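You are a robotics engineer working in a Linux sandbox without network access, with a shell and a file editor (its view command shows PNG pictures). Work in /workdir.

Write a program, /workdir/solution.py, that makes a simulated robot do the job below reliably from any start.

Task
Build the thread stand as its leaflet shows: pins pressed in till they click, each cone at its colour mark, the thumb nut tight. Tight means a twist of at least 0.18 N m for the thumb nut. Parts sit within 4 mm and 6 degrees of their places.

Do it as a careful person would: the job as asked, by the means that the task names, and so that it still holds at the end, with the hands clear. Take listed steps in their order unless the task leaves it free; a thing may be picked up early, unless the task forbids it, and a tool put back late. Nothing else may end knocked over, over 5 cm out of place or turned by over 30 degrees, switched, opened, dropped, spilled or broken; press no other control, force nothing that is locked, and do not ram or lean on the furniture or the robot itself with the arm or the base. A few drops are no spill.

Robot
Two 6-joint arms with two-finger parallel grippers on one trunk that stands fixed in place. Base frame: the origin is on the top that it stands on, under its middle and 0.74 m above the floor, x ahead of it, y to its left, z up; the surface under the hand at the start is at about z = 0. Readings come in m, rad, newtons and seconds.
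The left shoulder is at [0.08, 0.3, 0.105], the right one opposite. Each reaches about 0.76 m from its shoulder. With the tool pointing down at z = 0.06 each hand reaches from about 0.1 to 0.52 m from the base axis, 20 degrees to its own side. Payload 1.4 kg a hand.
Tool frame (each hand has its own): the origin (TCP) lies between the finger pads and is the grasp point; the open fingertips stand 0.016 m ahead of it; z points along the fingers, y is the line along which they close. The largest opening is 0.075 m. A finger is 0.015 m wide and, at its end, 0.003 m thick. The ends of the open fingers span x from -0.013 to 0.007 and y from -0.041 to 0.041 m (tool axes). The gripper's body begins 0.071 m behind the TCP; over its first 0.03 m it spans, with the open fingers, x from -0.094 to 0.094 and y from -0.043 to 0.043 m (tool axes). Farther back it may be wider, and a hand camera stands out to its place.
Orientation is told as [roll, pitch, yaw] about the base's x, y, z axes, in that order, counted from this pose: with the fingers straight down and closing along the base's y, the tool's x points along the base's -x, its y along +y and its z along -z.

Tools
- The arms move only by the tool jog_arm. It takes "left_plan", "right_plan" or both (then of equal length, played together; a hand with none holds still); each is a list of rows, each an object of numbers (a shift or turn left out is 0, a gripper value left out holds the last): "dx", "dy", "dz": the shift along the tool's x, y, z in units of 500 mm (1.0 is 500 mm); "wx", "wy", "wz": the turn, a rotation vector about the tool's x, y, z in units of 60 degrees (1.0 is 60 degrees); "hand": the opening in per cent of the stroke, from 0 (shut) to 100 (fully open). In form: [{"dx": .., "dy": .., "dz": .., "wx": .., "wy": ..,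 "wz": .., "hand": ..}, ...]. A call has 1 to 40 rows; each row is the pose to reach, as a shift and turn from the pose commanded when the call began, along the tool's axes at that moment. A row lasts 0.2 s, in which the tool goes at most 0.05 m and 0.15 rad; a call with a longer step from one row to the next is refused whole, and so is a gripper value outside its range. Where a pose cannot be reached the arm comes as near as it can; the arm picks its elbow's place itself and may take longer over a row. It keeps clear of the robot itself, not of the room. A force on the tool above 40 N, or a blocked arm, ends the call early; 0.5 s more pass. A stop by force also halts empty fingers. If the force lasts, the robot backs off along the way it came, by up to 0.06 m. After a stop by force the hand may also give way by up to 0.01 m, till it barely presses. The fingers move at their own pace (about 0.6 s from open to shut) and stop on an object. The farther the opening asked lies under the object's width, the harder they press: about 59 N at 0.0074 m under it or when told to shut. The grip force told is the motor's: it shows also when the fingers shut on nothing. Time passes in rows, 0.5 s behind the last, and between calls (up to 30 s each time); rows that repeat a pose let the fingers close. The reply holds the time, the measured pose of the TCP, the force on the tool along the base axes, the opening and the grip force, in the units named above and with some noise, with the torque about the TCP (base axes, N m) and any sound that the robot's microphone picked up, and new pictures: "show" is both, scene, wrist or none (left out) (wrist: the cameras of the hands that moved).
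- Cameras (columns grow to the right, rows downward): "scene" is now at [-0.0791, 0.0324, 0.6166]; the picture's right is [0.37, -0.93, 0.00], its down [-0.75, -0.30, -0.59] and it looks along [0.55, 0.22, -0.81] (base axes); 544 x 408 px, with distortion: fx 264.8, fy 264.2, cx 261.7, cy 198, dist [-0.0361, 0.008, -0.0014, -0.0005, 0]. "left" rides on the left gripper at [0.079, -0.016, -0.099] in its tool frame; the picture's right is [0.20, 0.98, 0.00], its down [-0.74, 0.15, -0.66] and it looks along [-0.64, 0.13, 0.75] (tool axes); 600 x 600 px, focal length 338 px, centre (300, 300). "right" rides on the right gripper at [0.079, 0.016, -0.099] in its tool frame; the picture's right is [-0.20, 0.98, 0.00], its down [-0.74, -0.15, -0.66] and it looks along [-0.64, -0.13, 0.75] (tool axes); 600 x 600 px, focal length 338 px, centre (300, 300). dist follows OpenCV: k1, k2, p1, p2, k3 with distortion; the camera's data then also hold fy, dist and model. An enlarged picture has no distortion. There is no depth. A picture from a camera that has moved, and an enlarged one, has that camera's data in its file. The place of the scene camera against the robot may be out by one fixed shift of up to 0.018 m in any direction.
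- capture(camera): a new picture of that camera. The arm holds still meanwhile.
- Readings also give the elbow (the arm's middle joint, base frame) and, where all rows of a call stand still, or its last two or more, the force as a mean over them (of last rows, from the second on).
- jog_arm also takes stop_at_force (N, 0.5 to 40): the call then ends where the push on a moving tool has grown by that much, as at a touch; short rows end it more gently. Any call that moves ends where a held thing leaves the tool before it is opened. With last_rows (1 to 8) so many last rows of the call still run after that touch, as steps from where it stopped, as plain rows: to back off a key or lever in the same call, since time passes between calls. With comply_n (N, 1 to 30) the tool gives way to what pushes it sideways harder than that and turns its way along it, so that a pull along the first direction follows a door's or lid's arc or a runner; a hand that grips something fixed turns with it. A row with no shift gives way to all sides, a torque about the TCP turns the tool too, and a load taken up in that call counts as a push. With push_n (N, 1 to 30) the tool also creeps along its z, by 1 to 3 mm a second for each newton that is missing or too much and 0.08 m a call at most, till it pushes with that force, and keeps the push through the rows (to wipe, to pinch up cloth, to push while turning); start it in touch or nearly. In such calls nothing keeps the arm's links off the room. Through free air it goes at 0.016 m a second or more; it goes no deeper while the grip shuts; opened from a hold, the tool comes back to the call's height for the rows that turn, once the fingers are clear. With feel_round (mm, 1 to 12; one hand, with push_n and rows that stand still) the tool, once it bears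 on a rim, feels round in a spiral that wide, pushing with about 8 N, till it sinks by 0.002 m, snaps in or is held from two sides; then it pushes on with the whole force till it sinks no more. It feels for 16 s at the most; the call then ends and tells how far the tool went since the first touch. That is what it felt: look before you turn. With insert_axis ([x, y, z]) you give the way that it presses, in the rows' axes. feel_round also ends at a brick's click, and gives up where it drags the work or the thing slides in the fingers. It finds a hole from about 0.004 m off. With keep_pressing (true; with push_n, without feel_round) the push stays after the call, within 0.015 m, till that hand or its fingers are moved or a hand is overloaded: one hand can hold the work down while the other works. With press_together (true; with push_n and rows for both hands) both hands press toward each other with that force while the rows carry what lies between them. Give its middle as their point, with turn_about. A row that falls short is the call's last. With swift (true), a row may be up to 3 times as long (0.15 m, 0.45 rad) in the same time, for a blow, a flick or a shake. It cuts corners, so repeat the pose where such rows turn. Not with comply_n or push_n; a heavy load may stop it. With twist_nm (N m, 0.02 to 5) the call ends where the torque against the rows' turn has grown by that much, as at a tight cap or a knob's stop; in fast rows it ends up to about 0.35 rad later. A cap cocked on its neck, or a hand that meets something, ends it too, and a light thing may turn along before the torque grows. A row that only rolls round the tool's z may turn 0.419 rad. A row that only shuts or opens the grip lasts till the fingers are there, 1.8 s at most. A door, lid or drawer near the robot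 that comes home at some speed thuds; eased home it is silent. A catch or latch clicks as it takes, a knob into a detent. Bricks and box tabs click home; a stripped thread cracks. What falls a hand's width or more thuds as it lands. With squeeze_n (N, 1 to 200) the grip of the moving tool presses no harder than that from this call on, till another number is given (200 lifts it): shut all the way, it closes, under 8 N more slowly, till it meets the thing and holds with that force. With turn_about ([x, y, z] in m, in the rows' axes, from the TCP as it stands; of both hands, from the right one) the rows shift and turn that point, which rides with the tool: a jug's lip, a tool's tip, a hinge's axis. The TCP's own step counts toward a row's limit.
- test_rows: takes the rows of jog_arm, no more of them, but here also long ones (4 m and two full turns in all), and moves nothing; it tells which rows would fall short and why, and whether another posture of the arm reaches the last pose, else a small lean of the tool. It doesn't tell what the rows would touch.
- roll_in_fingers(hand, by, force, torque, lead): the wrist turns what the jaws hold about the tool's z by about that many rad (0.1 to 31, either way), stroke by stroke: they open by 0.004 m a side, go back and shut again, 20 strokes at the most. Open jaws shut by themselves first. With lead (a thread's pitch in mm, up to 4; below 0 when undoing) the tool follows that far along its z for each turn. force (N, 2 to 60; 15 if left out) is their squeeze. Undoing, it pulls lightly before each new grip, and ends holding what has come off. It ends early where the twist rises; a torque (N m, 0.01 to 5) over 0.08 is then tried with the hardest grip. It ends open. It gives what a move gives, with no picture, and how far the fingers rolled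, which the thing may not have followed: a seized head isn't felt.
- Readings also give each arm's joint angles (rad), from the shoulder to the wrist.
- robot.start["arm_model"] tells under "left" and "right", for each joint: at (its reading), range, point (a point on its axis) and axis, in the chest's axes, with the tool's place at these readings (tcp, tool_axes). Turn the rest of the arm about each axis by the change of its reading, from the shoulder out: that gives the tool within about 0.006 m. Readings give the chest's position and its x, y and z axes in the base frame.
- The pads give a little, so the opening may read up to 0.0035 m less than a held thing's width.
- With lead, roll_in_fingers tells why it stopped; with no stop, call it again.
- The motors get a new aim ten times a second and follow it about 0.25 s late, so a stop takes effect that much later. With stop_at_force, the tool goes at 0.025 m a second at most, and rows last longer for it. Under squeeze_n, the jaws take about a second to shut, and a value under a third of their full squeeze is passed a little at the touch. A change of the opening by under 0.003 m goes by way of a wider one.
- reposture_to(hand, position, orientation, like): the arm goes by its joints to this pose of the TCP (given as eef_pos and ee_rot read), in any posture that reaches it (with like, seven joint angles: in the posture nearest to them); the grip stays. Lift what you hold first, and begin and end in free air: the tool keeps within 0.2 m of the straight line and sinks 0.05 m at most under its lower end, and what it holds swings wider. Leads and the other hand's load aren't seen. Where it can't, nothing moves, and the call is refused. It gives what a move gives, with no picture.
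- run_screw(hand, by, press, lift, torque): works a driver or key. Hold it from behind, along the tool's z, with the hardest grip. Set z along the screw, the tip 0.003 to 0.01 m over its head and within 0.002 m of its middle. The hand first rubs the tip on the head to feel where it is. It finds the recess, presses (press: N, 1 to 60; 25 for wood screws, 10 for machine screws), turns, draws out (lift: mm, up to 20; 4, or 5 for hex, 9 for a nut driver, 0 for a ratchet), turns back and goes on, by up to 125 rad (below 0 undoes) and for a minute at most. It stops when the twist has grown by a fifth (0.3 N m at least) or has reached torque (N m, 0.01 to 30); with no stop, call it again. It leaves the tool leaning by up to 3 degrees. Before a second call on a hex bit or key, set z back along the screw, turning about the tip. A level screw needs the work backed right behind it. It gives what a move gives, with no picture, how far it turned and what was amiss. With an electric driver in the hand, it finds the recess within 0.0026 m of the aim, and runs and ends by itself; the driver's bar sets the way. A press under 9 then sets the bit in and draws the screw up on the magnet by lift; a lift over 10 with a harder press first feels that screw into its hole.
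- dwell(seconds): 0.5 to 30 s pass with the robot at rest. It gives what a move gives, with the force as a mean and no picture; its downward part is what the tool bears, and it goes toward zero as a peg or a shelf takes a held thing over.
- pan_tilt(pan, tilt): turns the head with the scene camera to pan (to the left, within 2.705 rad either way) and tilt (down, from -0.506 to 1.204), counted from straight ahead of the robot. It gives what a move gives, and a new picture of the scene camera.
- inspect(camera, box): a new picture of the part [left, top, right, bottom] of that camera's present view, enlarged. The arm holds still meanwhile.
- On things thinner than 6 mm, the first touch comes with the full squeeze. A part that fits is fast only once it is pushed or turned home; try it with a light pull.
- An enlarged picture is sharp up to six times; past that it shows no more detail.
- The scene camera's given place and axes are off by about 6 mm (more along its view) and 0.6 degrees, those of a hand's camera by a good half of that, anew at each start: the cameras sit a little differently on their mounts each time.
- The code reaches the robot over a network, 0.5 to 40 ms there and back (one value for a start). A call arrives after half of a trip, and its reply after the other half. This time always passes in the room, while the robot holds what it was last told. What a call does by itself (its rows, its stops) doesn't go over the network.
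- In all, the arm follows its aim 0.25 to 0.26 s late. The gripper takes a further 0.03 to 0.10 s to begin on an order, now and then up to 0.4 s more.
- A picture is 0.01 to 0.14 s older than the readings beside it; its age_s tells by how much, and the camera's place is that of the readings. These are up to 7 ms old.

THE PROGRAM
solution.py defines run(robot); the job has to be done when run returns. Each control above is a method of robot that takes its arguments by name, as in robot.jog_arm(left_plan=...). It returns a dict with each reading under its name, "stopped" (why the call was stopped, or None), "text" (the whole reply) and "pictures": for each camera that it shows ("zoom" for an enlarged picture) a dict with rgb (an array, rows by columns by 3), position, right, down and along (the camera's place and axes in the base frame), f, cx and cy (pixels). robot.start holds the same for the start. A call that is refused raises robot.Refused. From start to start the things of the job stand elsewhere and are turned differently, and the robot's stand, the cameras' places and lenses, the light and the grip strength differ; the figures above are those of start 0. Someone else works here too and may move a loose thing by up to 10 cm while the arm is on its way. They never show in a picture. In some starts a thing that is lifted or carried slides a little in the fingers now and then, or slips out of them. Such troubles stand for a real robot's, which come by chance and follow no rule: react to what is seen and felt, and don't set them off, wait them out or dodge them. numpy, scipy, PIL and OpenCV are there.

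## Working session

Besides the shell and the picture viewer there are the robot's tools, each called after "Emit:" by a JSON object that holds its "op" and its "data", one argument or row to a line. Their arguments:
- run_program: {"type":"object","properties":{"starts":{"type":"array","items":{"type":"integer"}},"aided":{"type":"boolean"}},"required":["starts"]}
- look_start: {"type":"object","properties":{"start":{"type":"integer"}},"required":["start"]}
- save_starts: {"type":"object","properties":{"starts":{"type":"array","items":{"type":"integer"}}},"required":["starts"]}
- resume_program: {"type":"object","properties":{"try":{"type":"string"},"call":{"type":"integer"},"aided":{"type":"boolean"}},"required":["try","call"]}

Start 0 reads:
clock: 0.0
left_eef_pos: [0.3987, 0.292, 0.1166]
left_ee_rot: [-0.019, -0.003, 0.009]
left_ft_force: [-0.8, 0.5, -0.5]
left_ft_torque: [0.01, -0.01, 0.01]
left_grip_width: 0.0749
left_finger_force: 0.1
left_joint angles: [0.012, 0.429, 0.0, 1.333, 1.375, 1.552, 0.021]
left_elbow: [0.1901, 0.298, 0.345]
right_eef_pos: [0.4004, -0.2923, 0.1226]
right_ee_rot: [0.021, 0.003, -0.005]
right_ft_force: [-1.2, 0.7, 1.3]
right_ft_torque: [0.01, -0.04, -0.03]
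right_grip_width: 0.0749
right_finger_force: 0.0
right_joint angles: [0.01, 0.445, 0.0, 1.288, 1.412, 1.55, 0.016]
right_elbow: [0.1939, -0.2991, 0.343]
chest position: [0.0001, -0.0, 0.1049]
chest axes: [[1.0, 0.0, 0.0], [0.0, 1.0, 0.0], [0.0, 0.0, 1.0]]
head pan, tilt: [0.38, 0.942]
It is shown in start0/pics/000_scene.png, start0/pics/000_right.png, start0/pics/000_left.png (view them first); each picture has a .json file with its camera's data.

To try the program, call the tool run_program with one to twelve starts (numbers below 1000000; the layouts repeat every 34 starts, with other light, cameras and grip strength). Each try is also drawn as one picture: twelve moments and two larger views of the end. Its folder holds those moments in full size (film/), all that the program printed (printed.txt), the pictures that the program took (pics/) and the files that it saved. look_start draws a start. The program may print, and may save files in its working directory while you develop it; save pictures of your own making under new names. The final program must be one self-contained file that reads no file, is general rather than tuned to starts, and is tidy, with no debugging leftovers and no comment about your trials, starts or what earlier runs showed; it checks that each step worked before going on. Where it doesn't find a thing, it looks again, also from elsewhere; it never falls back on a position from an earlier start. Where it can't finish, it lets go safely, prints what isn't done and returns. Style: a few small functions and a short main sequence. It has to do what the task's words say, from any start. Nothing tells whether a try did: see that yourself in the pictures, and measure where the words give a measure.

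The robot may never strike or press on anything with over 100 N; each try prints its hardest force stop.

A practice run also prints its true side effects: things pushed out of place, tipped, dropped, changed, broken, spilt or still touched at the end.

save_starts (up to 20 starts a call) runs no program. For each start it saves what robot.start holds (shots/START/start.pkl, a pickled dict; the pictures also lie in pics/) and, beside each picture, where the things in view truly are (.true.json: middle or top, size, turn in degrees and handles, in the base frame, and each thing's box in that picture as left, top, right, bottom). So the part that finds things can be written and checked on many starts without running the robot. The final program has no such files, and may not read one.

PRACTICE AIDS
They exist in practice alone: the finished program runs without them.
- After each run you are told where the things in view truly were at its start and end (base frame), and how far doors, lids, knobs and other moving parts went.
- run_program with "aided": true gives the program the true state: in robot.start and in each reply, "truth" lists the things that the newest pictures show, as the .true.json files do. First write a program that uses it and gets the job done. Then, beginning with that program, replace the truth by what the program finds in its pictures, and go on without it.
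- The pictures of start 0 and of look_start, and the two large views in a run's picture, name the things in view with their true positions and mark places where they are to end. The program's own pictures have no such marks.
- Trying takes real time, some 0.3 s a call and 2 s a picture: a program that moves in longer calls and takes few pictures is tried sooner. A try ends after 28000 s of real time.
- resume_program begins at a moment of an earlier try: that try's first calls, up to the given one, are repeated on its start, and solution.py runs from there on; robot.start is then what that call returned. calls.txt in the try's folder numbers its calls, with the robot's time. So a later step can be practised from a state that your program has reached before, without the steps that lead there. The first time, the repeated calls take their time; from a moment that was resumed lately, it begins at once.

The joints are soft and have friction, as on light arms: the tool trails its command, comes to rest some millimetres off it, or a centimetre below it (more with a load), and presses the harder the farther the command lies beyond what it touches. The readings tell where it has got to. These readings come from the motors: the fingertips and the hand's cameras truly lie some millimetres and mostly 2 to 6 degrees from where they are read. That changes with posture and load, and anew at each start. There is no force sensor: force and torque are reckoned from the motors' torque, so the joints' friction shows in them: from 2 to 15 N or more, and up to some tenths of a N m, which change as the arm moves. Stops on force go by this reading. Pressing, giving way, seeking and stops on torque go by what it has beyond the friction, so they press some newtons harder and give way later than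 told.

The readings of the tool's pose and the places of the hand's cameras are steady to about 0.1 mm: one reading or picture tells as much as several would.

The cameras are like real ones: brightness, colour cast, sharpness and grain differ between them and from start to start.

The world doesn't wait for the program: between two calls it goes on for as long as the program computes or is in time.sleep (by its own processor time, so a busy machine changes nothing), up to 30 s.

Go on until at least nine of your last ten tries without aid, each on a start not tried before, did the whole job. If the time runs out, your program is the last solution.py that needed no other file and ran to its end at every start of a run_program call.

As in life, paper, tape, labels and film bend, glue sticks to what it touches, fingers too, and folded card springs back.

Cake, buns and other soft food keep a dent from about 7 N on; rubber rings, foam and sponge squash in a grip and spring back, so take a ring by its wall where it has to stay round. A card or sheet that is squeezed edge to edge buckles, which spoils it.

```bash
cd /workdir; ls -laR . | head -50; cat start0/pics/*.json; nproc; free -g; python3 -V
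```

```text
.:
total 16
drwxr-xr-x  4 agent agent 4096 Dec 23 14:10 .
drwxr-xr-x 22 root  root  4096 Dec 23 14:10 ..
drwxr-xr-x  2 agent agent 4096 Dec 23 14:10 pics
drwxr-xr-x  3 agent agent 4096 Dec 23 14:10 start0

./pics:
total 8
drwxr-xr-x 2 agent agent 4096 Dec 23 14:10 .
drwxr-xr-x 4 agent agent 4096 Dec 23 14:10 ..

./start0:
total 12
drwxr-xr-x 3 agent agent 4096 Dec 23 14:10 .
drwxr-xr-x 4 agent agent 4096 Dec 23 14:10 ..
drwxr-xr-x 2 agent agent 4096 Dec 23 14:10 pics

./start0/pics:
total 1236
drwxr-xr-x 2 agent agent   4096 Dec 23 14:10 .
drwxr-xr-x 3 agent agent   4096 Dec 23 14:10 ..
-rw-r--r-- 1 agent agent    198 Jan  1  1970 000_left.json
-rw-r--r-- 1 agent agent 420786 Jan  1  1970 000_left.png
-rw-r--r-- 1 agent agent    196 Jan  1  1970 000_right.json
-rw-r--r-- 1 agent agent 463640 Jan  1  1970 000_right.png
-rw-r--r-- 1 agent agent    276 Jan  1  1970 000_scene.json
-rw-r--r-- 1 agent agent 353459 Jan  1  1970 000_scene.png
{"position": [0.3191, 0.2767, 0.2165], "right": [-0.2126, 0.977, -0.0173], "down": [0.7346, 0.1715, 0.6565], "along": [0.6444, 0.1268, -0.7542], "f": 337.7, "cx": 300.0, "cy": 300.0, "age_s": 0.025}{"position": [0.3207, -0.2773, 0.2224], "right": [0.2066, 0.9782, 0.0209], "down": [0.741, -0.1703, 0.6496], "along": [0.639, -0.1187, -0.76], "f": 337.7, "cx": 300.0, "cy": 300.0, "age_s": 0.023}{"position": [-0.0791, 0.0324, 0.6166], "right": [0.3712, -0.9286, 0.0], "down": [-0.7511, -0.3002, -0.588], "along": [0.546, 0.2183, -0.8088], "f": 264.8, "cx": 261.7, "cy": 198.0, "fy": 264.2, "dist": [-0.0361, 0.008, -0.0014, -0.0005, 0], "model": "radial", "age_s": 0.031}2
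               total        used        free      shared  buff/cache   available
Mem:               3           0           3           0           0           3
Swap:              0           0           0
Python 3.13.15
```

View /workdir/start0/pics/000_scene.png

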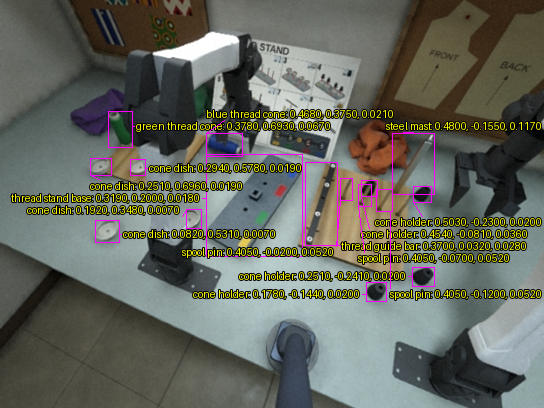

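View /workdir/start0/pics/000_right.png

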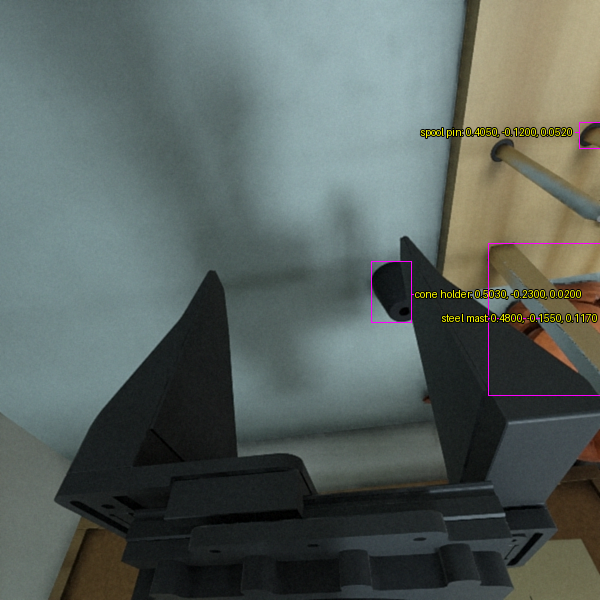

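View /workdir/start0/pics/000_left.png

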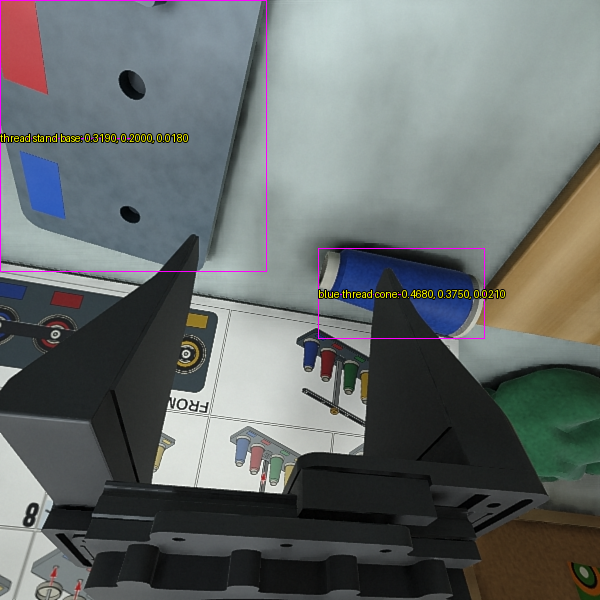

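Emit:
{"op": "save_starts", "data": {
  "starts": [0,1,2,3,4,5,6,7,8,9,10,11,12,13,14,15,16,17,18,19]
}}

```text
shots/0: start.pkl, pics/000_scene.true.json, pics/000_right.true.json, pics/000_left.true.json
shots/1: start.pkl, pics/000_scene.true.json, pics/000_right.true.json, pics/000_left.true.json
shots/2: start.pkl, pics/000_scene.true.json, pics/000_right.true.json, pics/000_left.true.json
shots/3: start.pkl, pics/000_scene.true.json, pics/000_right.true.json, pics/000_left.true.json
shots/4: start.pkl, pics/000_scene.true.json, pics/000_right.true.json, pics/000_left.true.json
shots/5: start.pkl, pics/000_scene.true.json, pics/000_right.true.json, pics/000_left.true.json
shots/6: start.pkl, pics/000_scene.true.json, pics/000_right.true.json, pics/000_left.true.json
shots/7: start.pkl, pics/000_scene.true.json, pics/000_right.true.json, pics/000_left.true.json
shots/8: start.pkl, pics/000_scene.true.json, pics/000_right.true.json, pics/000_left.true.json
shots/9: start.pkl, pics/000_scene.true.json, pics/000_right.true.json, pics/000_left.true.json
shots/10: start.pkl, pics/000_scene.true.json, pics/000_right.true.json, pics/000_left.true.json
shots/11: start.pkl, pics/000_scene.true.json, pics/000_right.true.json, pics/000_left.true.json
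shots/12: start.pkl, pics/000_scene.true.json, pics/000_right.true.json, pics/000_left.true.json
shots/13: start.pkl, pics/000_scene.true.json, pics/000_right.true.json, pics/000_left.true.json
shots/14: start.pkl, pics/000_scene.true.json, pics/000_right.true.json, pics/000_left.true.json
shots/15: start.pkl, pics/000_scene.true.json, pics/000_right.true.json, pics/000_left.true.json
shots/16: start.pkl, pics/000_scene.true.json, pics/000_right.true.json, pics/000_left.true.json
shots/17: start.pkl, pics/000_scene.true.json, pics/000_right.true.json, pics/000_left.true.json
shots/18: start.pkl, pics/000_scene.true.json, pics/000_right.true.json, pics/000_left.true.json
shots/19: start.pkl, pics/000_scene.true.json, pics/000_right.true.json, pics/000_left.true.json
```

Emit:
{"op": "save_starts", "data": {
  "starts": [20,21,22,23,24,25,26,27,28,29,30,31,32,33]
}}

```text
shots/20: start.pkl, pics/000_scene.true.json, pics/000_right.true.json, pics/000_left.true.json
shots/21: start.pkl, pics/000_scene.true.json, pics/000_right.true.json, pics/000_left.true.json
shots/22: start.pkl, pics/000_scene.true.json, pics/000_right.true.json, pics/000_left.true.json
shots/23: start.pkl, pics/000_scene.true.json, pics/000_right.true.json, pics/000_left.true.json
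shots/24: start.pkl, pics/000_scene.true.json, pics/000_right.true.json, pics/000_left.true.json
shots/25: start.pkl, pics/000_scene.true.json, pics/000_right.true.json, pics/000_left.true.json
shots/26: start.pkl, pics/000_scene.true.json, pics/000_right.true.json, pics/000_left.true.json
shots/27: start.pkl, pics/000_scene.true.json, pics/000_right.true.json, pics/000_left.true.json
shots/28: start.pkl, pics/000_scene.true.json, pics/000_right.true.json, pics/000_left.true.json
shots/29: start.pkl, pics/000_scene.true.json, pics/000_right.true.json, pics/000_left.true.json
shots/30: start.pkl, pics/000_scene.true.json, pics/000_right.true.json, pics/000_left.true.json
shots/31: start.pkl, pics/000_scene.true.json, pics/000_right.true.json, pics/000_left.true.json
shots/32: start.pkl, pics/000_scene.true.json, pics/000_right.true.json, pics/000_left.true.json
shots/33: start.pkl, pics/000_scene.true.json, pics/000_right.true.json, pics/000_left.true.json
```

```bash
cd /workdir; ls shots/0 shots/0/pics; python3 -c "
import json,pickle
d=json.load(open('shots/0/pics/000_scene.true.json'))
print(type(d))
for t in (d if isinstance(d,list) else d.items()): print(t)
s=pickle.load(open('shots/0/start.pkl','rb'))
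for k,v in s.items():
    if k!='pictures': print(k,':',v)
print({k:[kk for kk in v] for k,v in s['pictures'].items()})
"; pip list 2>/dev/null
```

```text
shots/0:
pics
start.pkl

shots/0/pics:
000_left.json
000_left.png
000_left.true.json
000_right.json
000_right.png
000_right.true.json
000_scene.json
000_scene.png
000_scene.true.json
<class 'dict'>
('time_s', 0.0)
('things', [{'name': 'thread stand base', 'centre': [0.319, 0.2, 0.018], 'size': [0.33, 0.12, 0.035], 'yaw': -9.0, 'tilt': 0, 'foot_top_z': [0.0, 0.035], 'box': [206, 154, 302, 256]}, {'name': 'cone dish', 'centre': [0.251, 0.696, 0.019], 'size': [0.058, 0.058, 0.013], 'yaw': 56.0, 'tilt': 0, 'foot_top_z': [0.012, 0.025], 'box': [90, 158, 111, 175]}, {'name': 'cone holder', 'centre': [0.178, -0.144, 0.02], 'size': [0.035, 0.033, 0.04], 'yaw': -128.0, 'tilt': 0, 'foot_top_z': [0.0, 0.04], 'box': [366, 282, 386, 301]}, {'name': 'cone dish', 'centre': [0.082, 0.531, 0.007], 'size': [0.058, 0.058, 0.013], 'yaw': -60.0, 'tilt': 0, 'foot_top_z': [0.0, 0.013], 'box': [95, 220, 119, 242]}, {'name': 'cone holder', 'centre': [0.251, -0.241, 0.02], 'size': [0.035, 0.033, 0.04], 'yaw': -165.0, 'tilt': 0, 'foot_top_z': [0.0, 0.04], 'box': [412, 267, 434, 286]}, {'name': 'green thread cone', 'centre': [0.378, 0.693, 0.067], 'size': [0.049, 0.049, 0.11], 'yaw': -146.0, 'tilt': 0, 'foot_top_z': [0.012, 0.122], 'box': [108, 111, 132, 147]}, {'name': 'cone dish', 'centre': [0.192, 0.348, 0.007], 'size': [0.058, 0.058, 0.013], 'yaw': 28.0, 'tilt': 0, 'foot_top_z': [0.0, 0.013], 'box': [186, 209, 201, 228]}, {'name': 'cone holder', 'centre': [0.503, -0.23, 0.02], 'size': [0.035, 0.033, 0.04], 'yaw': 134.0, 'tilt': 0, 'foot_top_z': [0.0, 0.04], 'box': [413, 186, 431, 202]}, {'name': 'cone dish', 'centre': [0.294, 0.578, 0.019],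 'size': [0.058, 0.058, 0.013], 'yaw': 50.0, 'tilt': 0, 'foot_top_z': [0.012, 0.025], 'box': [130, 159, 145, 175]}, {'name': 'cone holder', 'centre': [0.454, -0.081, 0.036], 'size': [0.035, 0.033, 0.04], 'yaw': -148.0, 'tilt': 0, 'foot_top_z': [0.016, 0.056], 'box': [361, 180, 377, 196]}, {'name': 'blue thread cone', 'centre': [0.468, 0.375, 0.021], 'size': [0.049, 0.049, 0.11], 'yaw': 173.0, 'tilt': 94, 'foot_top_z': [-0.017, 0.059], 'box': [206, 133, 242, 156]}, {'name': 'steel mast', 'centre': [0.48, -0.155, 0.117], 'size': [0.016, 0.012, 0.225], 'yaw': -90.0, 'tilt': 0, 'foot_top_z': [0.004, 0.229], 'box': [392, 133, 434, 194]}, {'name': 'thread guide bar', 'centre': [0.37, 0.032, 0.028], 'size': [0.284, 0.018, 0.008], 'yaw': 0.0, 'tilt': 0, 'foot_top_z': [0.024, 0.032], 'box': [305, 162, 337, 245]}, {'name': 'spool pin', 'centre': [0.405, -0.02, 0.052], 'size': [0.012, 0.012, 0.096], 'yaw': 90.0, 'tilt': 0, 'foot_top_z': [0.004, 0.1], 'box': [340, 178, 352, 200]}, {'name': 'spool pin', 'centre': [0.405, -0.07, 0.052], 'size': [0.012, 0.012, 0.096], 'yaw': 90.0, 'tilt': 0, 'foot_top_z': [0.004, 0.1], 'box': [358, 184, 371, 206]}, {'name': 'spool pin', 'centre': [0.405, -0.12, 0.052], 'size': [0.012, 0.012, 0.096], 'yaw': 90.0, 'tilt': 0, 'foot_top_z': [0.004, 0.1], 'box': [376, 189, 392, 211]}])
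stopped : None
text : clock: 0.0
left_eef_pos: [0.3987, 0.292, 0.1166]
left_ee_rot: [-0.019, -0.003, 0.009]
left_ft_force: [-0.8, 0.5, -0.5]
left_ft_torque: [0.01, -0.01, 0.01]
left_grip_width: 0.0749
left_finger_force: 0.1
left_joint angles: [0.012, 0.429, 0.0, 1.333, 1.375, 1.552, 0.021]
left_elbow: [0.1901, 0.298, 0.345]
right_eef_pos: [0.4004, -0.2923, 0.1226]
right_ee_rot: [0.021, 0.003, -0.005]
right_ft_force: [-1.2, 0.7, 1.3]
right_ft_torque: [0.01, -0.04, -0.03]
right_grip_width: 0.0749
right_finger_force: 0.0
right_joint angles: [0.01, 0.445, 0.0, 1.288, 1.412, 1.55, 0.016]
right_elbow: [0.1939, -0.2991, 0.343]
chest position: [0.0001, -0.0, 0.1049]
chest axes: [[1.0, 0.0, 0.0], [0.0, 1.0, 0.0], [0.0, 0.0, 1.0]]
head pan, tilt: [0.38, 0.942]
clock : 0.0
left_eef_pos : [0.3987, 0.292, 0.1166]
left_ee_rot : [-0.019, -0.003, 0.009]
left_ft_force : [-0.8, 0.5, -0.5]
left_ft_torque : [0.01, -0.01, 0.01]
left_grip_width : 0.0749
left_finger_force : 0.1
left_joint angles : [0.012, 0.429, 0.0, 1.333, 1.375, 1.552, 0.021]
left_elbow : [0.1901, 0.298, 0.345]
right_eef_pos : [0.4004, -0.2923, 0.1226]
right_ee_rot : [0.021, 0.003, -0.005]
right_ft_force : [-1.2, 0.7, 1.3]
right_ft_torque : [0.01, -0.04, -0.03]
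right_grip_width : 0.0749
right_finger_force : 0.0
right_joint angles : [0.01, 0.445, 0.0, 1.288, 1.412, 1.55, 0.016]
right_elbow : [0.1939, -0.2991, 0.343]
chest position : [0.0001, -0.0, 0.1049]
chest axes : [[1.0, 0.0, 0.0], [0.0, 1.0, 0.0], [0.0, 0.0, 1.0]]
head pan, tilt : [0.38, 0.942]
arm_model : {'left': {'at': [0.01204, 0.42953, 0.0, 1.33361, 1.3748, 1.55247, 0.02042], 'range': [[-2.58309, 3.01942], [-1.53589, 2.05949], [0.0, 0.0], [0.03491, 3.05433], [-1.53589, 1.53589], [0.03491, 3.10669], [-2.05949, 2.05949]], 'point': [[0.06, 0.3, -0.0409], [0.08, 0.2997, 0.0], [0.08, 0.2997, 0.0], [0.1899, 0.2984, 0.2401], [0.4419, 0.2954, 0.2521], [0.4816, 0.2949, 0.1783], [0.4423, 0.2948, 0.1429]], 'axis': [[0.0, 0.0, -1.0], [0.012, 0.9999, 0.0], [0.0, 0.0, 0.0], [0.012, 0.9999, 0.0], [0.012, 0.9999, 0.0], [0.9999, -0.012, 0.0038], [-0.0036, 0.0184, 0.9998]], 'slides': [False, False, False, False, False, False, False], 'tcp': [0.3987, 0.292, 0.0117], 'tool_axes': [[-1.0, -0.0085, -0.0034], [-0.0084, 0.9998, -0.0185], [0.0036, -0.0184, -0.9998]]}, 'right': {'at': [0.01082, 0.44523, 0.0, 1.28858, 1.41162, 1.55003, 0.01588], 'range': [[-2.58309, 3.01942], [-1.53589, 2.05949], [0.0, 0.0], [0.03491, 3.05433], [-1.53589, 1.53589], [0.03491, 3.10669], [-2.05949, 2.05949]], 'point': [[0.06, -0.3, -0.0409], [0.08, -0.2998, 0.0], [0.08, -0.2998, 0.0], [0.1937, -0.2985, 0.2383], [0.4452, -0.2958, 0.2577], [0.4844, -0.2954, 0.1836], [0.4447, -0.2951, 0.1484]], 'axis': [[0.0, 0.0, 1.0], [-0.0108, 0.9999, 0.0], [0.0, 0.0, 0.0], [-0.0108, 0.9999, 0.0], [-0.0108, 0.9999, 0.0], [-0.9999, -0.0108, 0.004], [-0.0042, 0.0207, -0.9998]], 'slides': [False, False, False, False, False, False, False], 'tcp': [0.4002, -0.2922, 0.0177], 'tool_axes': [[-1.0, 0.0051, 0.0043], [0.0052, 0.9998, 0.0207],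 [-0.0042, 0.0207, -0.9998]]}}
{'scene': ['position', 'right', 'down', 'along', 'f', 'cx', 'cy', 'fy', 'dist', 'model', 'age_s', 'rgb'], 'right': ['position', 'right', 'down', 'along', 'f', 'cx', 'cy', 'age_s', 'rgb'], 'left': ['position', 'right', 'down', 'along', 'f', 'cx', 'cy', 'age_s', 'rgb']}
```

View /workdir/m.png

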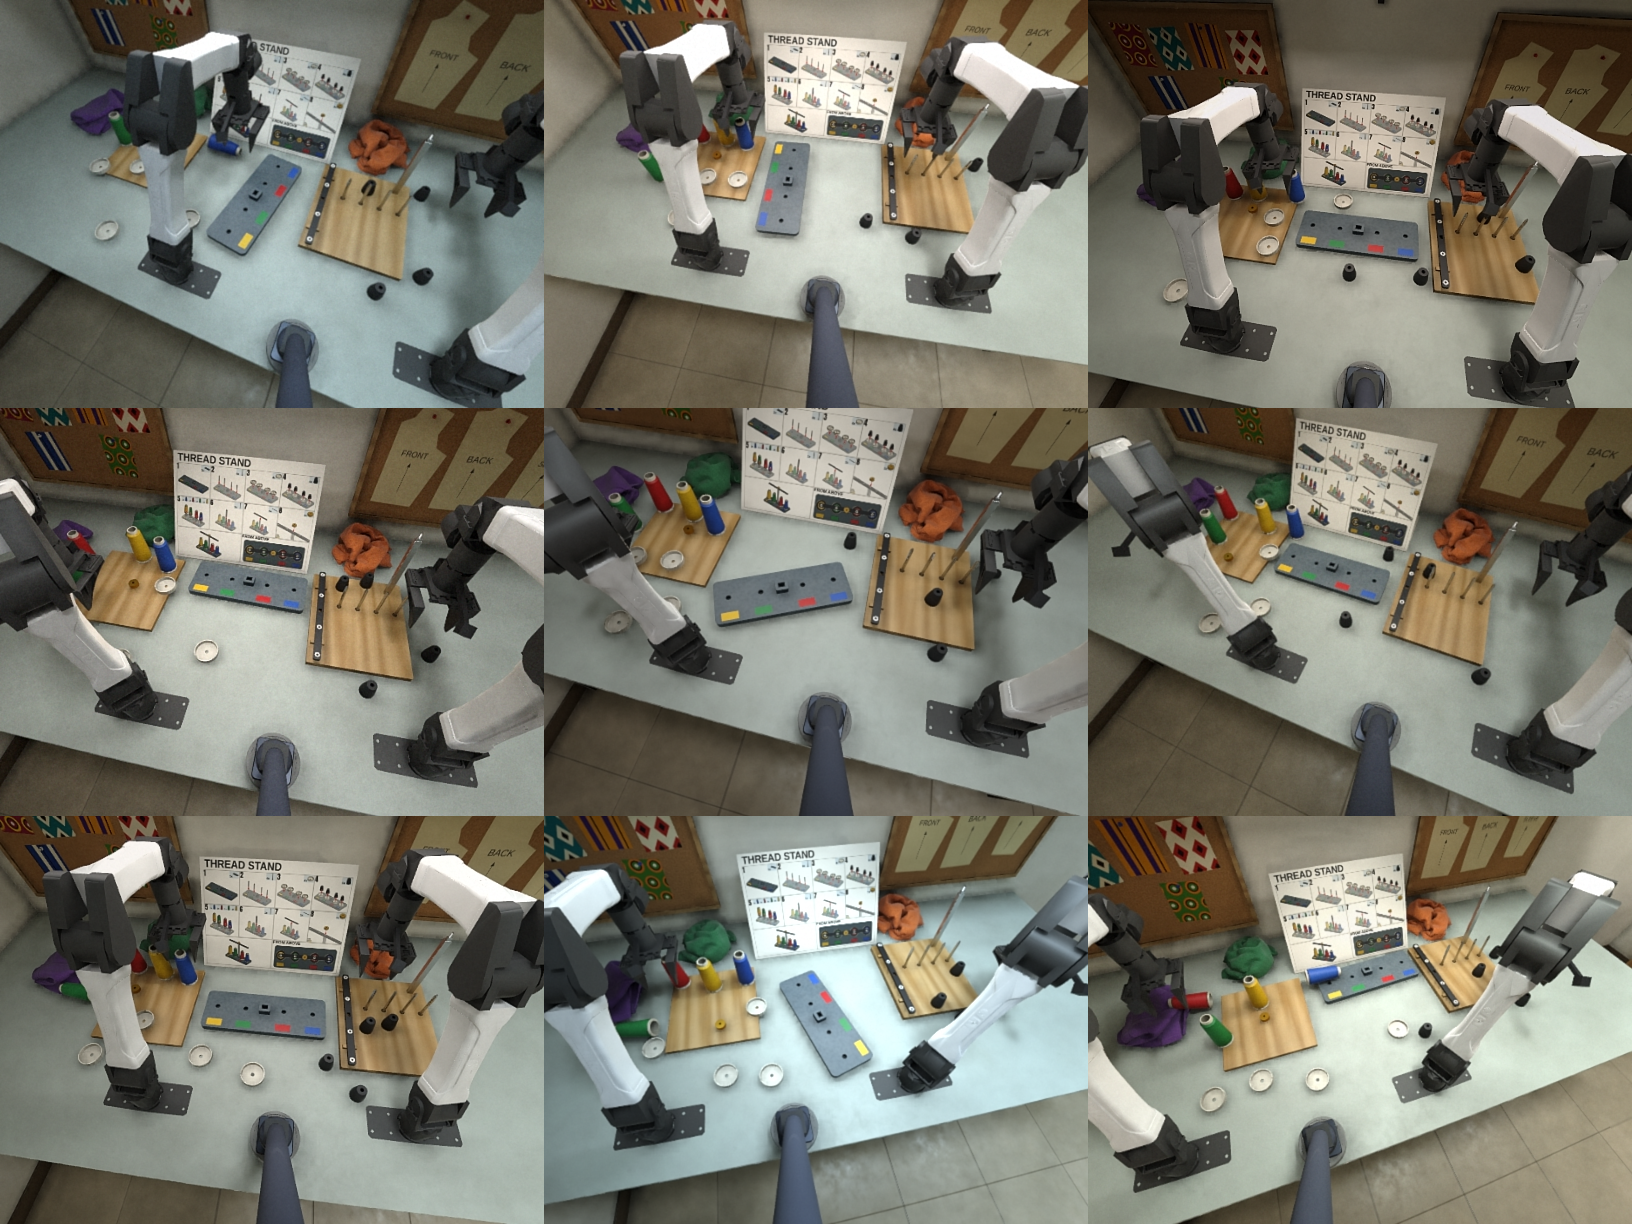

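```bash
cd /workdir; cat > solution.py <<'E'
from PIL import Image
def run(robot):
    print(robot.start.get('truth'))
    print(dir(robot))
    for i,b in enumerate([[215,25,370,145],[215,35,295,95],[285,40,365,100],[215,80,295,140],[285,85,365,145],[205,135,305,240],[330,100,440,240]]):
        r=robot.inspect(camera='scene',box=b)
        p=r['pictures']['zoom']
        print({k:v for k,v in p.items() if k!='rgb'},p['rgb'].shape)
        Image.fromarray(p['rgb']).save(f'z{i}.png')
    print(r['text'])
E
```

```text
(no output)
```

Emit:
{"op": "run_program", "data": {
  "starts": [1],
  "aided": true
}}

```text
start 1: the program ran to its end; ended at 1 s after 7 calls; force stops 0; side effects: none; picture: runs/003_start1/film.png
truly, at the start (base frame, m): thread stand base middle [0.315, 0.148, 0.018], turned -178.0 degrees; cone dish middle [0.16, 0.43, 0.007], turned 145.0 degrees; cone holder middle [0.192, -0.223, 0.02], turned -152.0 degrees; yellow thread cone middle [0.458, 0.38, 0.067], turned 90.0 degrees; cone dish middle [0.298, 0.392, 0.019], turned -22.0 degrees; cone holder middle [0.221, -0.098, 0.02], turned 145.0 degrees; green thread cone middle [0.291, 0.549, 0.055], turned 4.0 degrees; cone dish middle [0.381, 0.511, 0.016], turned 126.0 degrees; cone holder middle [0.469, -0.442, 0.02], turned 38.0 degrees; red thread cone middle [0.458, 0.468, 0.067], turned 90.0 degrees; cone dish middle [0.302, 0.293, 0.019], turned 111.0 degrees; blue thread cone middle [0.448, 0.307, 0.067], turned -95.0 degrees; steel mast middle [0.48, -0.355, 0.117], turned -90.0 degrees; thread guide bar middle [0.37, -0.168, 0.028], turned 0.0 degrees; spool pin middle [0.405, -0.22, 0.052], turned 90.0 degrees; spool pin middle [0.405, -0.27,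 0.052], turned 90.0 degrees
truly, at the end (base frame, m): thread stand base middle [0.315, 0.148, 0.018], turned -178.0 degrees; cone dish middle [0.16, 0.43, 0.007], turned 145.0 degrees; cone holder middle [0.192, -0.223, 0.02], turned -152.0 degrees; yellow thread cone middle [0.458, 0.38, 0.067], turned 90.0 degrees; cone dish middle [0.298, 0.392, 0.019], turned -22.0 degrees; cone holder middle [0.221, -0.098, 0.02], turned 145.0 degrees; green thread cone middle [0.291, 0.549, 0.055], turned 4.0 degrees; cone dish middle [0.381, 0.511, 0.016], turned 126.0 degrees; cone holder middle [0.469, -0.442, 0.02], turned 38.0 degrees; red thread cone middle [0.458, 0.468, 0.067], turned 90.0 degrees; cone dish middle [0.302, 0.293, 0.019], turned 111.0 degrees; blue thread cone middle [0.448, 0.307, 0.067], turned -95.0 degrees; steel mast middle [0.48, -0.355, 0.117], turned -90.0 degrees; thread guide bar middle [0.37, -0.168, 0.028], turned 0.0 degrees; spool pin middle [0.405, -0.22, 0.052], turned 90.0 degrees; spool pin middle [0.405, -0.27, 0.052], turned 90.0 degrees
 0.052], 'size': [0.012, 0.012, 0.096], 'yaw': 90.0, 'tilt': 0, 'foot_top_z': [0.004, 0.1]}, {'name': 'spool pin', 'centre': [0.405, -0.27, 0.052], 'size': [0.012, 0.012, 0.096], 'yaw': 90.0, 'tilt': 0, 'foot_top_z': [0.004, 0.1]}]
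['Refused', '__class__', '__delattr__', '__dict__', '__dir__', '__doc__', '__eq__', '__firstlineno__', '__format__', '__ge__', '__getattr__', '__getattribute__', '__getstate__', '__gt__', '__hash__', '__init__', '__init_subclass__', '__le__', '__lt__', '__module__', '__ne__', '__new__', '__reduce__', '__reduce_ex__', '__repr__', '__setattr__', '__sizeof__', '__static_attributes__', '__str__', '__subclasshook__', '__weakref__', '_answer', '_n', 'start']
{'position': array([-0.0804,  0.0111,  0.6095]), 'right': array([ 0.1387, -0.9903,  0.    ]), 'down': array([-0.8472, -0.1186, -0.5178]), 'along': array([ 0.5128,  0.0718, -0.8555]), 'f': 778.3, 'cx': 167.1, 'cy': 585.4, 'age_s': 0.105} (410, 544, 3)
{'position': array([-0.0804,  0.0111,  0.6095]), 'right': array([ 0.1387, -0.9903,  0.    ]), 'down': array([-0.8472, -0.1186, -0.5178]), 'along': array([ 0.5128,  0.0718, -0.8555]), 'f': 1555.6, 'cx': 316.5, 'cy': 1095.4, 'age_s': 0.115} (410, 544, 3)
{'position': array([-0.0804,  0.0111,  0.6095]), 'right': array([ 0.1387, -0.9903,  0.    ]), 'down': array([-0.8472, -0.1186, -0.5178]), 'along': array([ 0.5128,  0.0718, -0.8555]), 'f': 1540.4, 'cx': -150.0, 'cy': 1055.4, 'age_s': 0.124} (410, 544, 3)
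{'position': array([-0.0804,  0.0111,  0.6095]), 'right': array([ 0.1387, -0.9903,  0.    ]), 'down': array([-0.8472, -0.1186, -0.5178]), 'along': array([ 0.5128,  0.0718, -0.8555]), 'f': 1580.2, 'cx': 317.2, 'cy': 800.3, 'age_s': 0.111} (410, 544, 3)
{'position': array([-0.0804,  0.0111,  0.6095]), 'right': array([ 0.1387, -0.9903,  0.    ]), 'down': array([-0.8472, -0.1186, -0.5178]), 'along': array([ 0.5128,  0.0718, -0.8555]), 'f': 1569.0, 'cx': -154.9, 'cy': 764.1, 'age_s': 0.097} (410, 544, 3)
{'position': array([-0.0804,  0.0111,  0.6095]), 'right': array([ 0.1387, -0.9903,  0.    ]), 'down': array([-0.8472, -0.1186, -0.5178]), 'along': array([ 0.5128,  0.0718, -0.8555]), 'f': 911.9, 'cx': 297.9, 'cy': 245.4, 'age_s': 0.107} (410, 544, 3)
{'position': array([-0.0804,  0.0111,  0.6095]), 'right': array([ 0.1387, -0.9903,  0.    ]), 'down': array([-0.8472, -0.1186, -0.5178]), 'along': array([ 0.5128,  0.0718, -0.8555]), 'f': 671.8, 'cx': -86.5, 'cy': 286.1, 'age_s': 0.103} (410, 544, 3)
2.86 times; it has an f, cx and cy of its own
```

```bash
cd /workdir; ls -R runs/003_start1 | head -50; cat runs/003_start1/calls.txt; cat > mont.py <<'E'
import sys
from PIL import Image
def mont(files,cols,out='m.png',scale=1.0):
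    ims=[Image.open(f).convert('RGB') if isinstance(f,str) else Image.fromarray(f) for f in files]
    ims=[i.resize((int(i.width*scale),int(i.height*scale)),Image.LANCZOS) for i in ims]
    w=max(i.width for i in ims);h=max(i.height for i in ims)
    W=Image.new('RGB',(w*cols,h*((len(ims)+cols-1)//cols)))
    for k,i in enumerate(ims): W.paste(i,(w*(k%cols),h*(k//cols)))
    W.save(out)
if __name__=='__main__':
    mont(sys.argv[3:],int(sys.argv[1]),'/workdir/m.png',float(sys.argv[2]))
E
python3 mont.py 2 1.4 runs/003_start1/z[1-4].png
```

```text
runs/003_start1:
calls.txt
film
film.png
pics
printed.txt
solution.py
z0.png
z1.png
z2.png
z3.png
z4.png
z5.png
z6.png

runs/003_start1/film:
00_0s.png
01_0s.png
02_0s.png
03_0s.png
04_0s.png
05_0s.png
06_1s.png
07_1s.png
08_1s.png
09_1s.png
10_1s.png
11_1s.png

runs/003_start1/pics:
000_left.json
000_left.png
000_right.json
000_right.png
000_scene.json
000_scene.png
001_zoom.json
001_zoom.png
002_zoom.json
002_zoom.png
003_zoom.json
003_zoom.png
004_zoom.json
004_zoom.png
005_zoom.json
005_zoom.png
006_zoom.json
006_zoom.png
007_zoom.json
007_zoom.png
1 0.0 s inspect
2 0.1 s inspect
3 0.2 s inspect
4 0.4 s inspect
5 0.5 s inspect
6 0.6 s inspect
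7 0.7 s inspect
```

View /workdir/m.png

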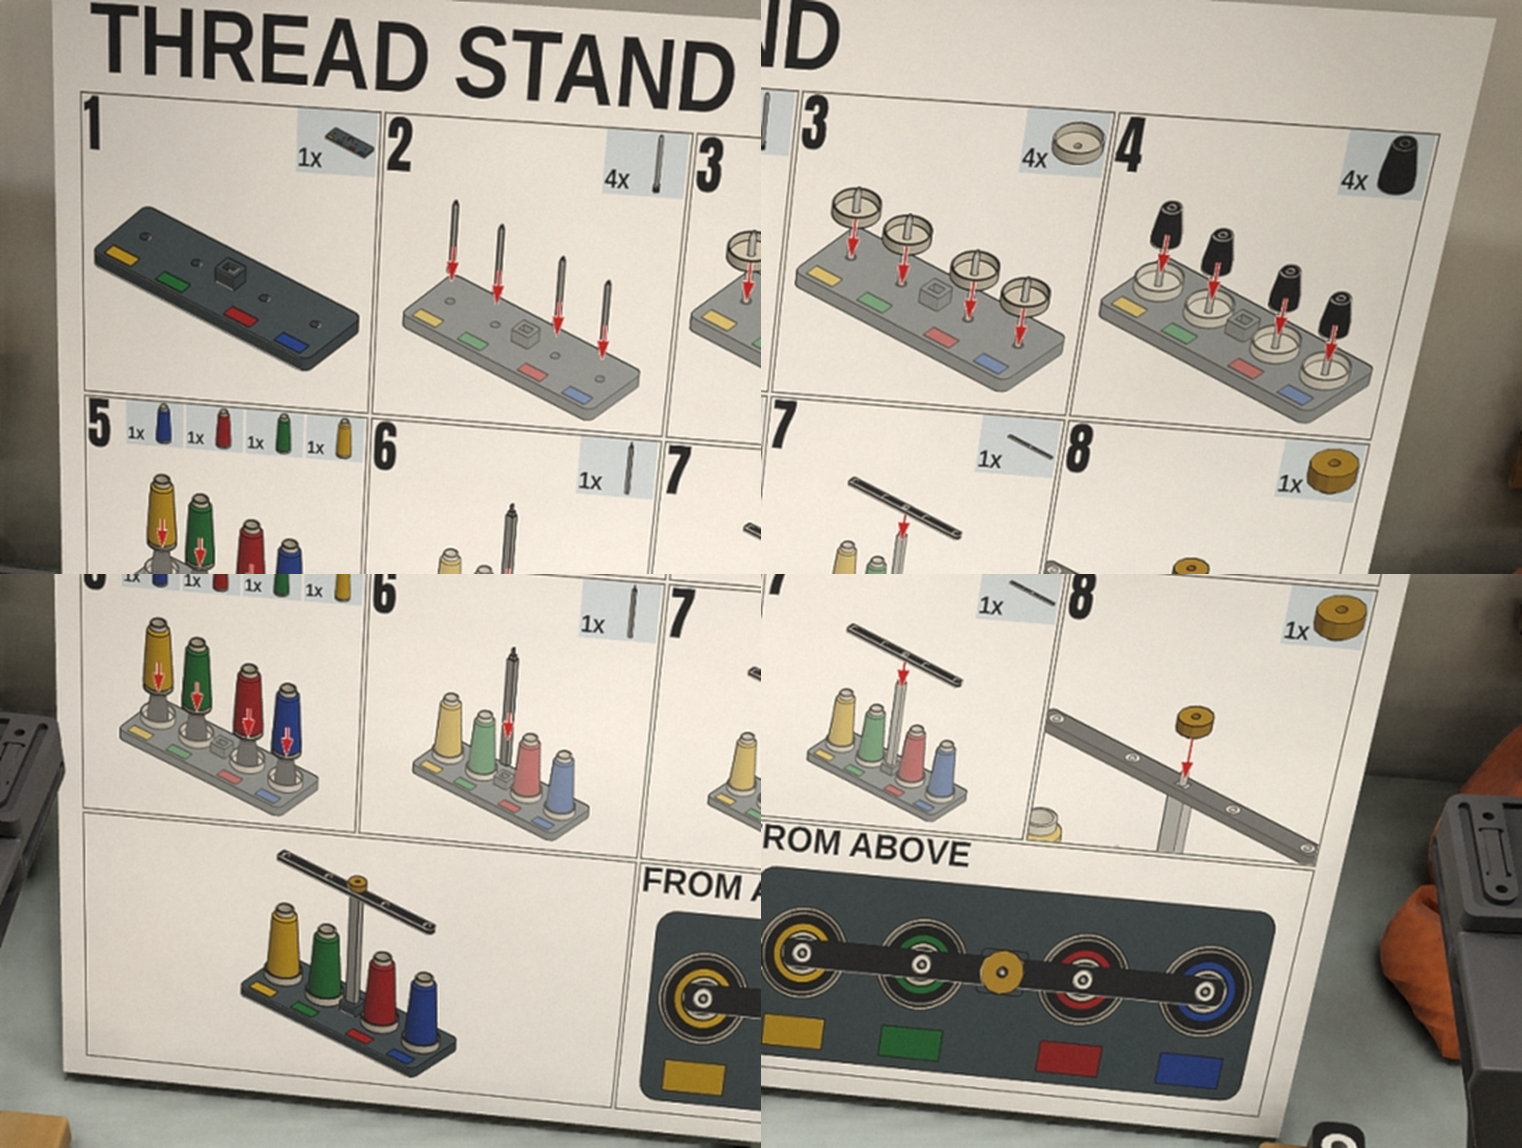

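```bash
cd /workdir; python3 mont.py 2 1.4 runs/003_start1/z[5-6].png; cat > lay.py <<'E'
import json,pickle
def things(s):
    T={}
    for c in ['scene','left','right']:
        for t in json.load(open(f'shots/{s}/pics/000_{c}.true.json'))['things']:
            T[(t['name'],tuple(t['centre']))]=t
    return list(T.values())
if __name__=='__main__':
  ab={'thread stand base':'BASE','cone dish':'d','cone holder':'h','steel mast':'M','thread guide bar':'bar','spool pin':'p','thumb nut':'nut'}
  sz={}
  for s in range(34):
    T=sorted(things(s),key=lambda t:ab.get(t['name'],'c'+t['name']))
    o=[]
    for t in T:
        sz.setdefault(t['name'],set()).add(tuple(t['size']))
        n=ab.get(t['name'],t['name'][:3])
        if n in('p','bar') and t['tilt']==0: continue
        c=t['centre']
        o.append(f"{n}({c[0]*100:.0f},{c[1]*100:.0f}"+(f" y{t['yaw']:.0f}" if n in('BASE',) or t['tilt']>3 else '')+(f" T{t['tilt']} z{c[2]*1000:.0f}" if t['tilt']>1 else '')+")")
    print(s,' '.join(o))
  print(sz)
E
python3 lay.py
```

```text
0 BASE(32,20 y-9) M(48,-16) blu(47,38 y173 T94 z21) gre(38,69) d(25,70) d(8,53) d(19,35) d(29,58) h(18,-14) h(25,-24) h(50,-23) h(45,-8)
1 BASE(32,15 y-178) M(48,-36) blu(45,31) gre(29,55) red(46,47) yel(46,38) d(16,43) d(30,39) d(38,51 y126 T22 z16) d(30,29) h(19,-22) h(22,-10) h(47,-44)
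2 BASE(36,6 y-90) M(48,-36) blu(47,26) gre(43,55) red(45,46) yel(46,38) d(14,47) d(28,29) d(38,30) d(48,12) h(24,6) h(46,-30) h(32,-37) h(26,-12)
3 BASE(43,14 y-92) M(48,-26) blu(46,39) gre(37,65) red(45,66) yel(48,48) d(23,63) d(38,37) d(21,20) d(15,40) h(48,-13) h(18,-19) h(30,-35) h(50,-20)
4 BASE(27,16 y-64) M(48,-26) blu(42,40) gre(39,64) red(47,58) yel(46,48) d(28,57) d(10,51) d(29,46) d(16,42) h(33,-20) h(47,2) h(46,-35 y-166 T100 z15) h(20,-21)
5 BASE(36,26 y-90) M(48,-16) blu(47,43) gre(35,65) red(46,68) yel(45,52) d(26,68) d(9,48) d(36,46) d(18,39) h(49,12) h(20,-20) h(22,15) h(45,-2)
6 BASE(31,6 y-90) M(43,-36) blu(41,29) gre(32,60 y-10 T92 z23) red(44,46) yel(42,37) d(14,48) d(25,38) d(17,20) d(14,6) h(29,-22) h(12,-18) h(18,-11) h(31,-27)
7 BASE(27,-12 y17) M(48,-56) blu(45,8) gre(32,39 y-16 T94 z22) red(47,28) yel(44,18) d(26,34) d(15,15) d(13,4) d(34,6) h(35,-57) h(25,-46) h(20,-51) h(20,-62)
8 BASE(44,-26 y-86) M(48,-66) blu(46,-12 y-13 T94 z40) gre(33,20) red(48,28 y167 T79 z34) yel(43,9) d(15,-2) d(19,11) d(22,-28) d(17,23) h(33,-61) h(19,-34) h(19,-68) h(40,-74)
9 BASE(26,3 y-4) M(48,-46) blu(46,19) gre(32,44) red(56,50 y172 T92 z23) yel(42,28) d(19,16) d(24,26 y-28 T25 z17) d(22,-10) d(37,19) h(50,-31) h(24,-55) h(21,-18) h(17,-26)
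10 BASE(34,12 y-88) M(48,-30) blu(47,38) yel(48,48) d(33,66) d(32,44) d(25,53) d(15,22) h(19,12) h(47,-38) h(27,-19) h(23,6)
11 BASE(25,11 y6) M(48,-26) blu(46,39) gre(29,72 y175 T94 z22) red(49,55) yel(46,48) d(12,43) d(23,25) d(45,67) d(19,64) h(30,-34) h(20,-14 y49 T30 z26) h(45,-2) h(24,-24)
12 BASE(26,8 y-1) M(48,-36) blu(45,18 y8 T94 z22) red(46,50) yel(47,37) d(29,28) d(14,45) d(17,31) d(28,37) h(18,-34) h(48,-25) h(41,-8) h(32,-35)
13 BASE(26,-3 y180) M(48,-46) blu(46,16) gre(30,49 y130 T94 z22) red(41,45) yel(47,34) d(17,21) d(28,19) d(36,22) h(26,-56) h(47,-57 y-175 T100 z15) h(34,-47) h(17,-42)
14 BASE(35,6 y-91) M(48,-36) blu(51,16 y-174 T94 z22) red(47,58 y-11 T83 z31) yel(48,38) d(14,52) d(21,14) d(18,-1) d(28,33) h(18,-22) h(37,-44) h(27,-46) h(19,-38)
15 BASE(39,5 y-86) M(48,-36) blu(46,29) gre(37,47) red(51,55) yel(45,39) d(19,35) d(37,31) d(12,0) d(18,47) h(45,-46 y-165 T100 z15) h(28,-23) h(20,-37) h(34,-38)
16 BASE(34,5 y-83) M(48,-36) blu(48,29) gre(41,54) red(49,46) yel(47,37) d(11,46) d(20,11) d(24,37 y-146 T24 z17) d(28,58) h(46,-2) h(30,-33) h(17,-20 y60 T100 z15)
17 BASE(28,6 y177) M(48,-36) blu(46,22) red(49,46) yel(43,38) d(18,19) d(22,38 y70 T16 z13) d(35,19) d(32,30) h(32,-6) h(51,-32) h(35,-31)
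18 BASE(31,-8 y-17) M(48,-46) blu(46,19) gre(37,35) red(48,40) yel(49,30) d(38,23) d(37,46) d(45,9) d(16,19) h(27,-37) h(49,-56 y-165 T100 z15) h(41,-22)
19 BASE(36,6 y-90) M(48,-36) blu(47,26) gre(29,50) red(46,47) yel(48,37) d(16,32) d(37,27) d(21,12) d(37,54) h(47,-1) h(17,-20) h(24,-6) h(49,-26)
20 BASE(36,26 y-90) M(48,-16) blu(46,35 y-167 T94 z22) gre(37,67) red(49,78 y-17 T79 z33) yel(49,59) d(12,48) d(22,31) d(32,77) d(24,40) h(20,11) h(34,-13) h(40,-23) h(48,12)
21 BASE(30,5 y-178) M(48,-26) blu(46,39) gre(30,57) yel(57,46 y-98 T82 z32) d(27,66) d(23,29) d(11,53) d(22,19) h(29,-12) h(33,-35) h(52,-36 y24 T100 z15) h(36,-27)
22 BASE(36,-25 y-88) M(48,-66) blu(46,-1) gre(37,25) red(55,27 y173 T94 z22) yel(43,9) d(38,-1) d(22,-17) d(28,16) d(11,-3) h(46,-51) h(19,-32) h(34,-54) h(41,-75)
23 BASE(35,-24 y-99) M(48,-66) blu(46,0) gre(37,17) red(48,23) yel(48,9) d(39,25) d(14,0) d(16,-10) d(21,9) h(20,-47) h(26,-52) h(15,-67 y-85 T100 z15) h(34,-74)
24 BASE(35,26 y-91) M(48,-16) blu(48,51) gre(28,68) red(46,69) yel(44,60) d(14,69) d(7,51) d(21,29) d(35,49) h(26,-24) h(17,-4) h(23,-14) h(33,-4)
25 BASE(32,11 y8) M(48,-26) blu(47,40) gre(31,69 y168 T94 z21) red(36,70 y-7 T94 z22) yel(46,48) d(12,53) d(42,31) d(37,39) h(32,-14) h(22,-1) h(32,-35 y-8 T100 z15) h(48,-21)
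26 BASE(40,16 y104) M(48,-26) blu(45,38) red(42,69 y-179 T86 z28) yel(46,46) d(10,57) d(25,48) d(15,41) d(24,29) h(18,-1) h(48,-16) h(18,-14 y96 T100 z15) h(41,-32 y-162 T32 z26)
27 BASE(24,9 y-5) M(48,-30) blu(46,34) yel(48,42) d(20,61) d(13,46) d(22,27) d(36,27) h(25,-38) h(20,-27) h(25,-6) h(19,-12)
28 BASE(29,6 y166) M(48,-26) blu(46,39) red(42,64) yel(48,47) d(14,52) d(44,23) d(20,23) d(30,32) h(46,-36) h(31,-36) h(18,-24) h(49,-14)
29 BASE(32,19 y-1) M(48,-16) blu(47,43) gre(33,78 y12 T94 z22) yel(48,60) d(12,47) d(16,61) d(36,43 y-21 T14 z13) d(37,30) h(28,-5) h(24,-14) h(37,-22) h(32,-13)
30 BASE(25,5 y65) M(48,-36) blu(47,26) red(46,47) yel(49,36) d(13,44) d(16,56) d(47,17) d(37,35) h(24,-29) h(32,-42) h(23,-36) h(28,-21)
31 BASE(32,23 y-168) M(48,-16) blu(46,49) gre(42,75) yel(47,57) d(32,38) d(12,47) d(28,69) d(37,49) h(46,9) h(17,3) h(25,-25) h(28,-6)
32 BASE(36,16 y-90) M(48,-26) blu(48,28 y180 T94 z22) gre(40,54) red(55,68 y177 T93 z22) yel(48,50) d(14,42) d(8,54) d(37,66) d(17,34) h(20,14) h(33,-25) h(48,-20) h(30,-32)
33 BASE(35,-14 y-89) M(48,-56) blu(47,-2 y-168 T94 z22) gre(36,33) red(46,34) yel(40,18) d(23,31 y45 T17 z14) d(10,-16) d(31,17) d(10,10) h(18,-56) h(24,-65) h(32,-42) h(24,-28)
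{'thread stand base': {(0.33, 0.12, 0.035)}, 'steel mast': {(0.016, 0.012, 0.225)}, 'thread guide bar': {(0.284, 0.018, 0.008)}, 'blue thread cone': {(0.049, 0.049, 0.11)}, 'green thread cone': {(0.049, 0.049, 0.11)}, 'cone dish': {(0.058, 0.058, 0.013)}, 'cone holder': {(0.035, 0.033, 0.04)}, 'spool pin': {(0.012, 0.012, 0.096)}, 'red thread cone': {(0.049, 0.049, 0.11)}, 'yellow thread cone': {(0.049, 0.049, 0.11)}}
```

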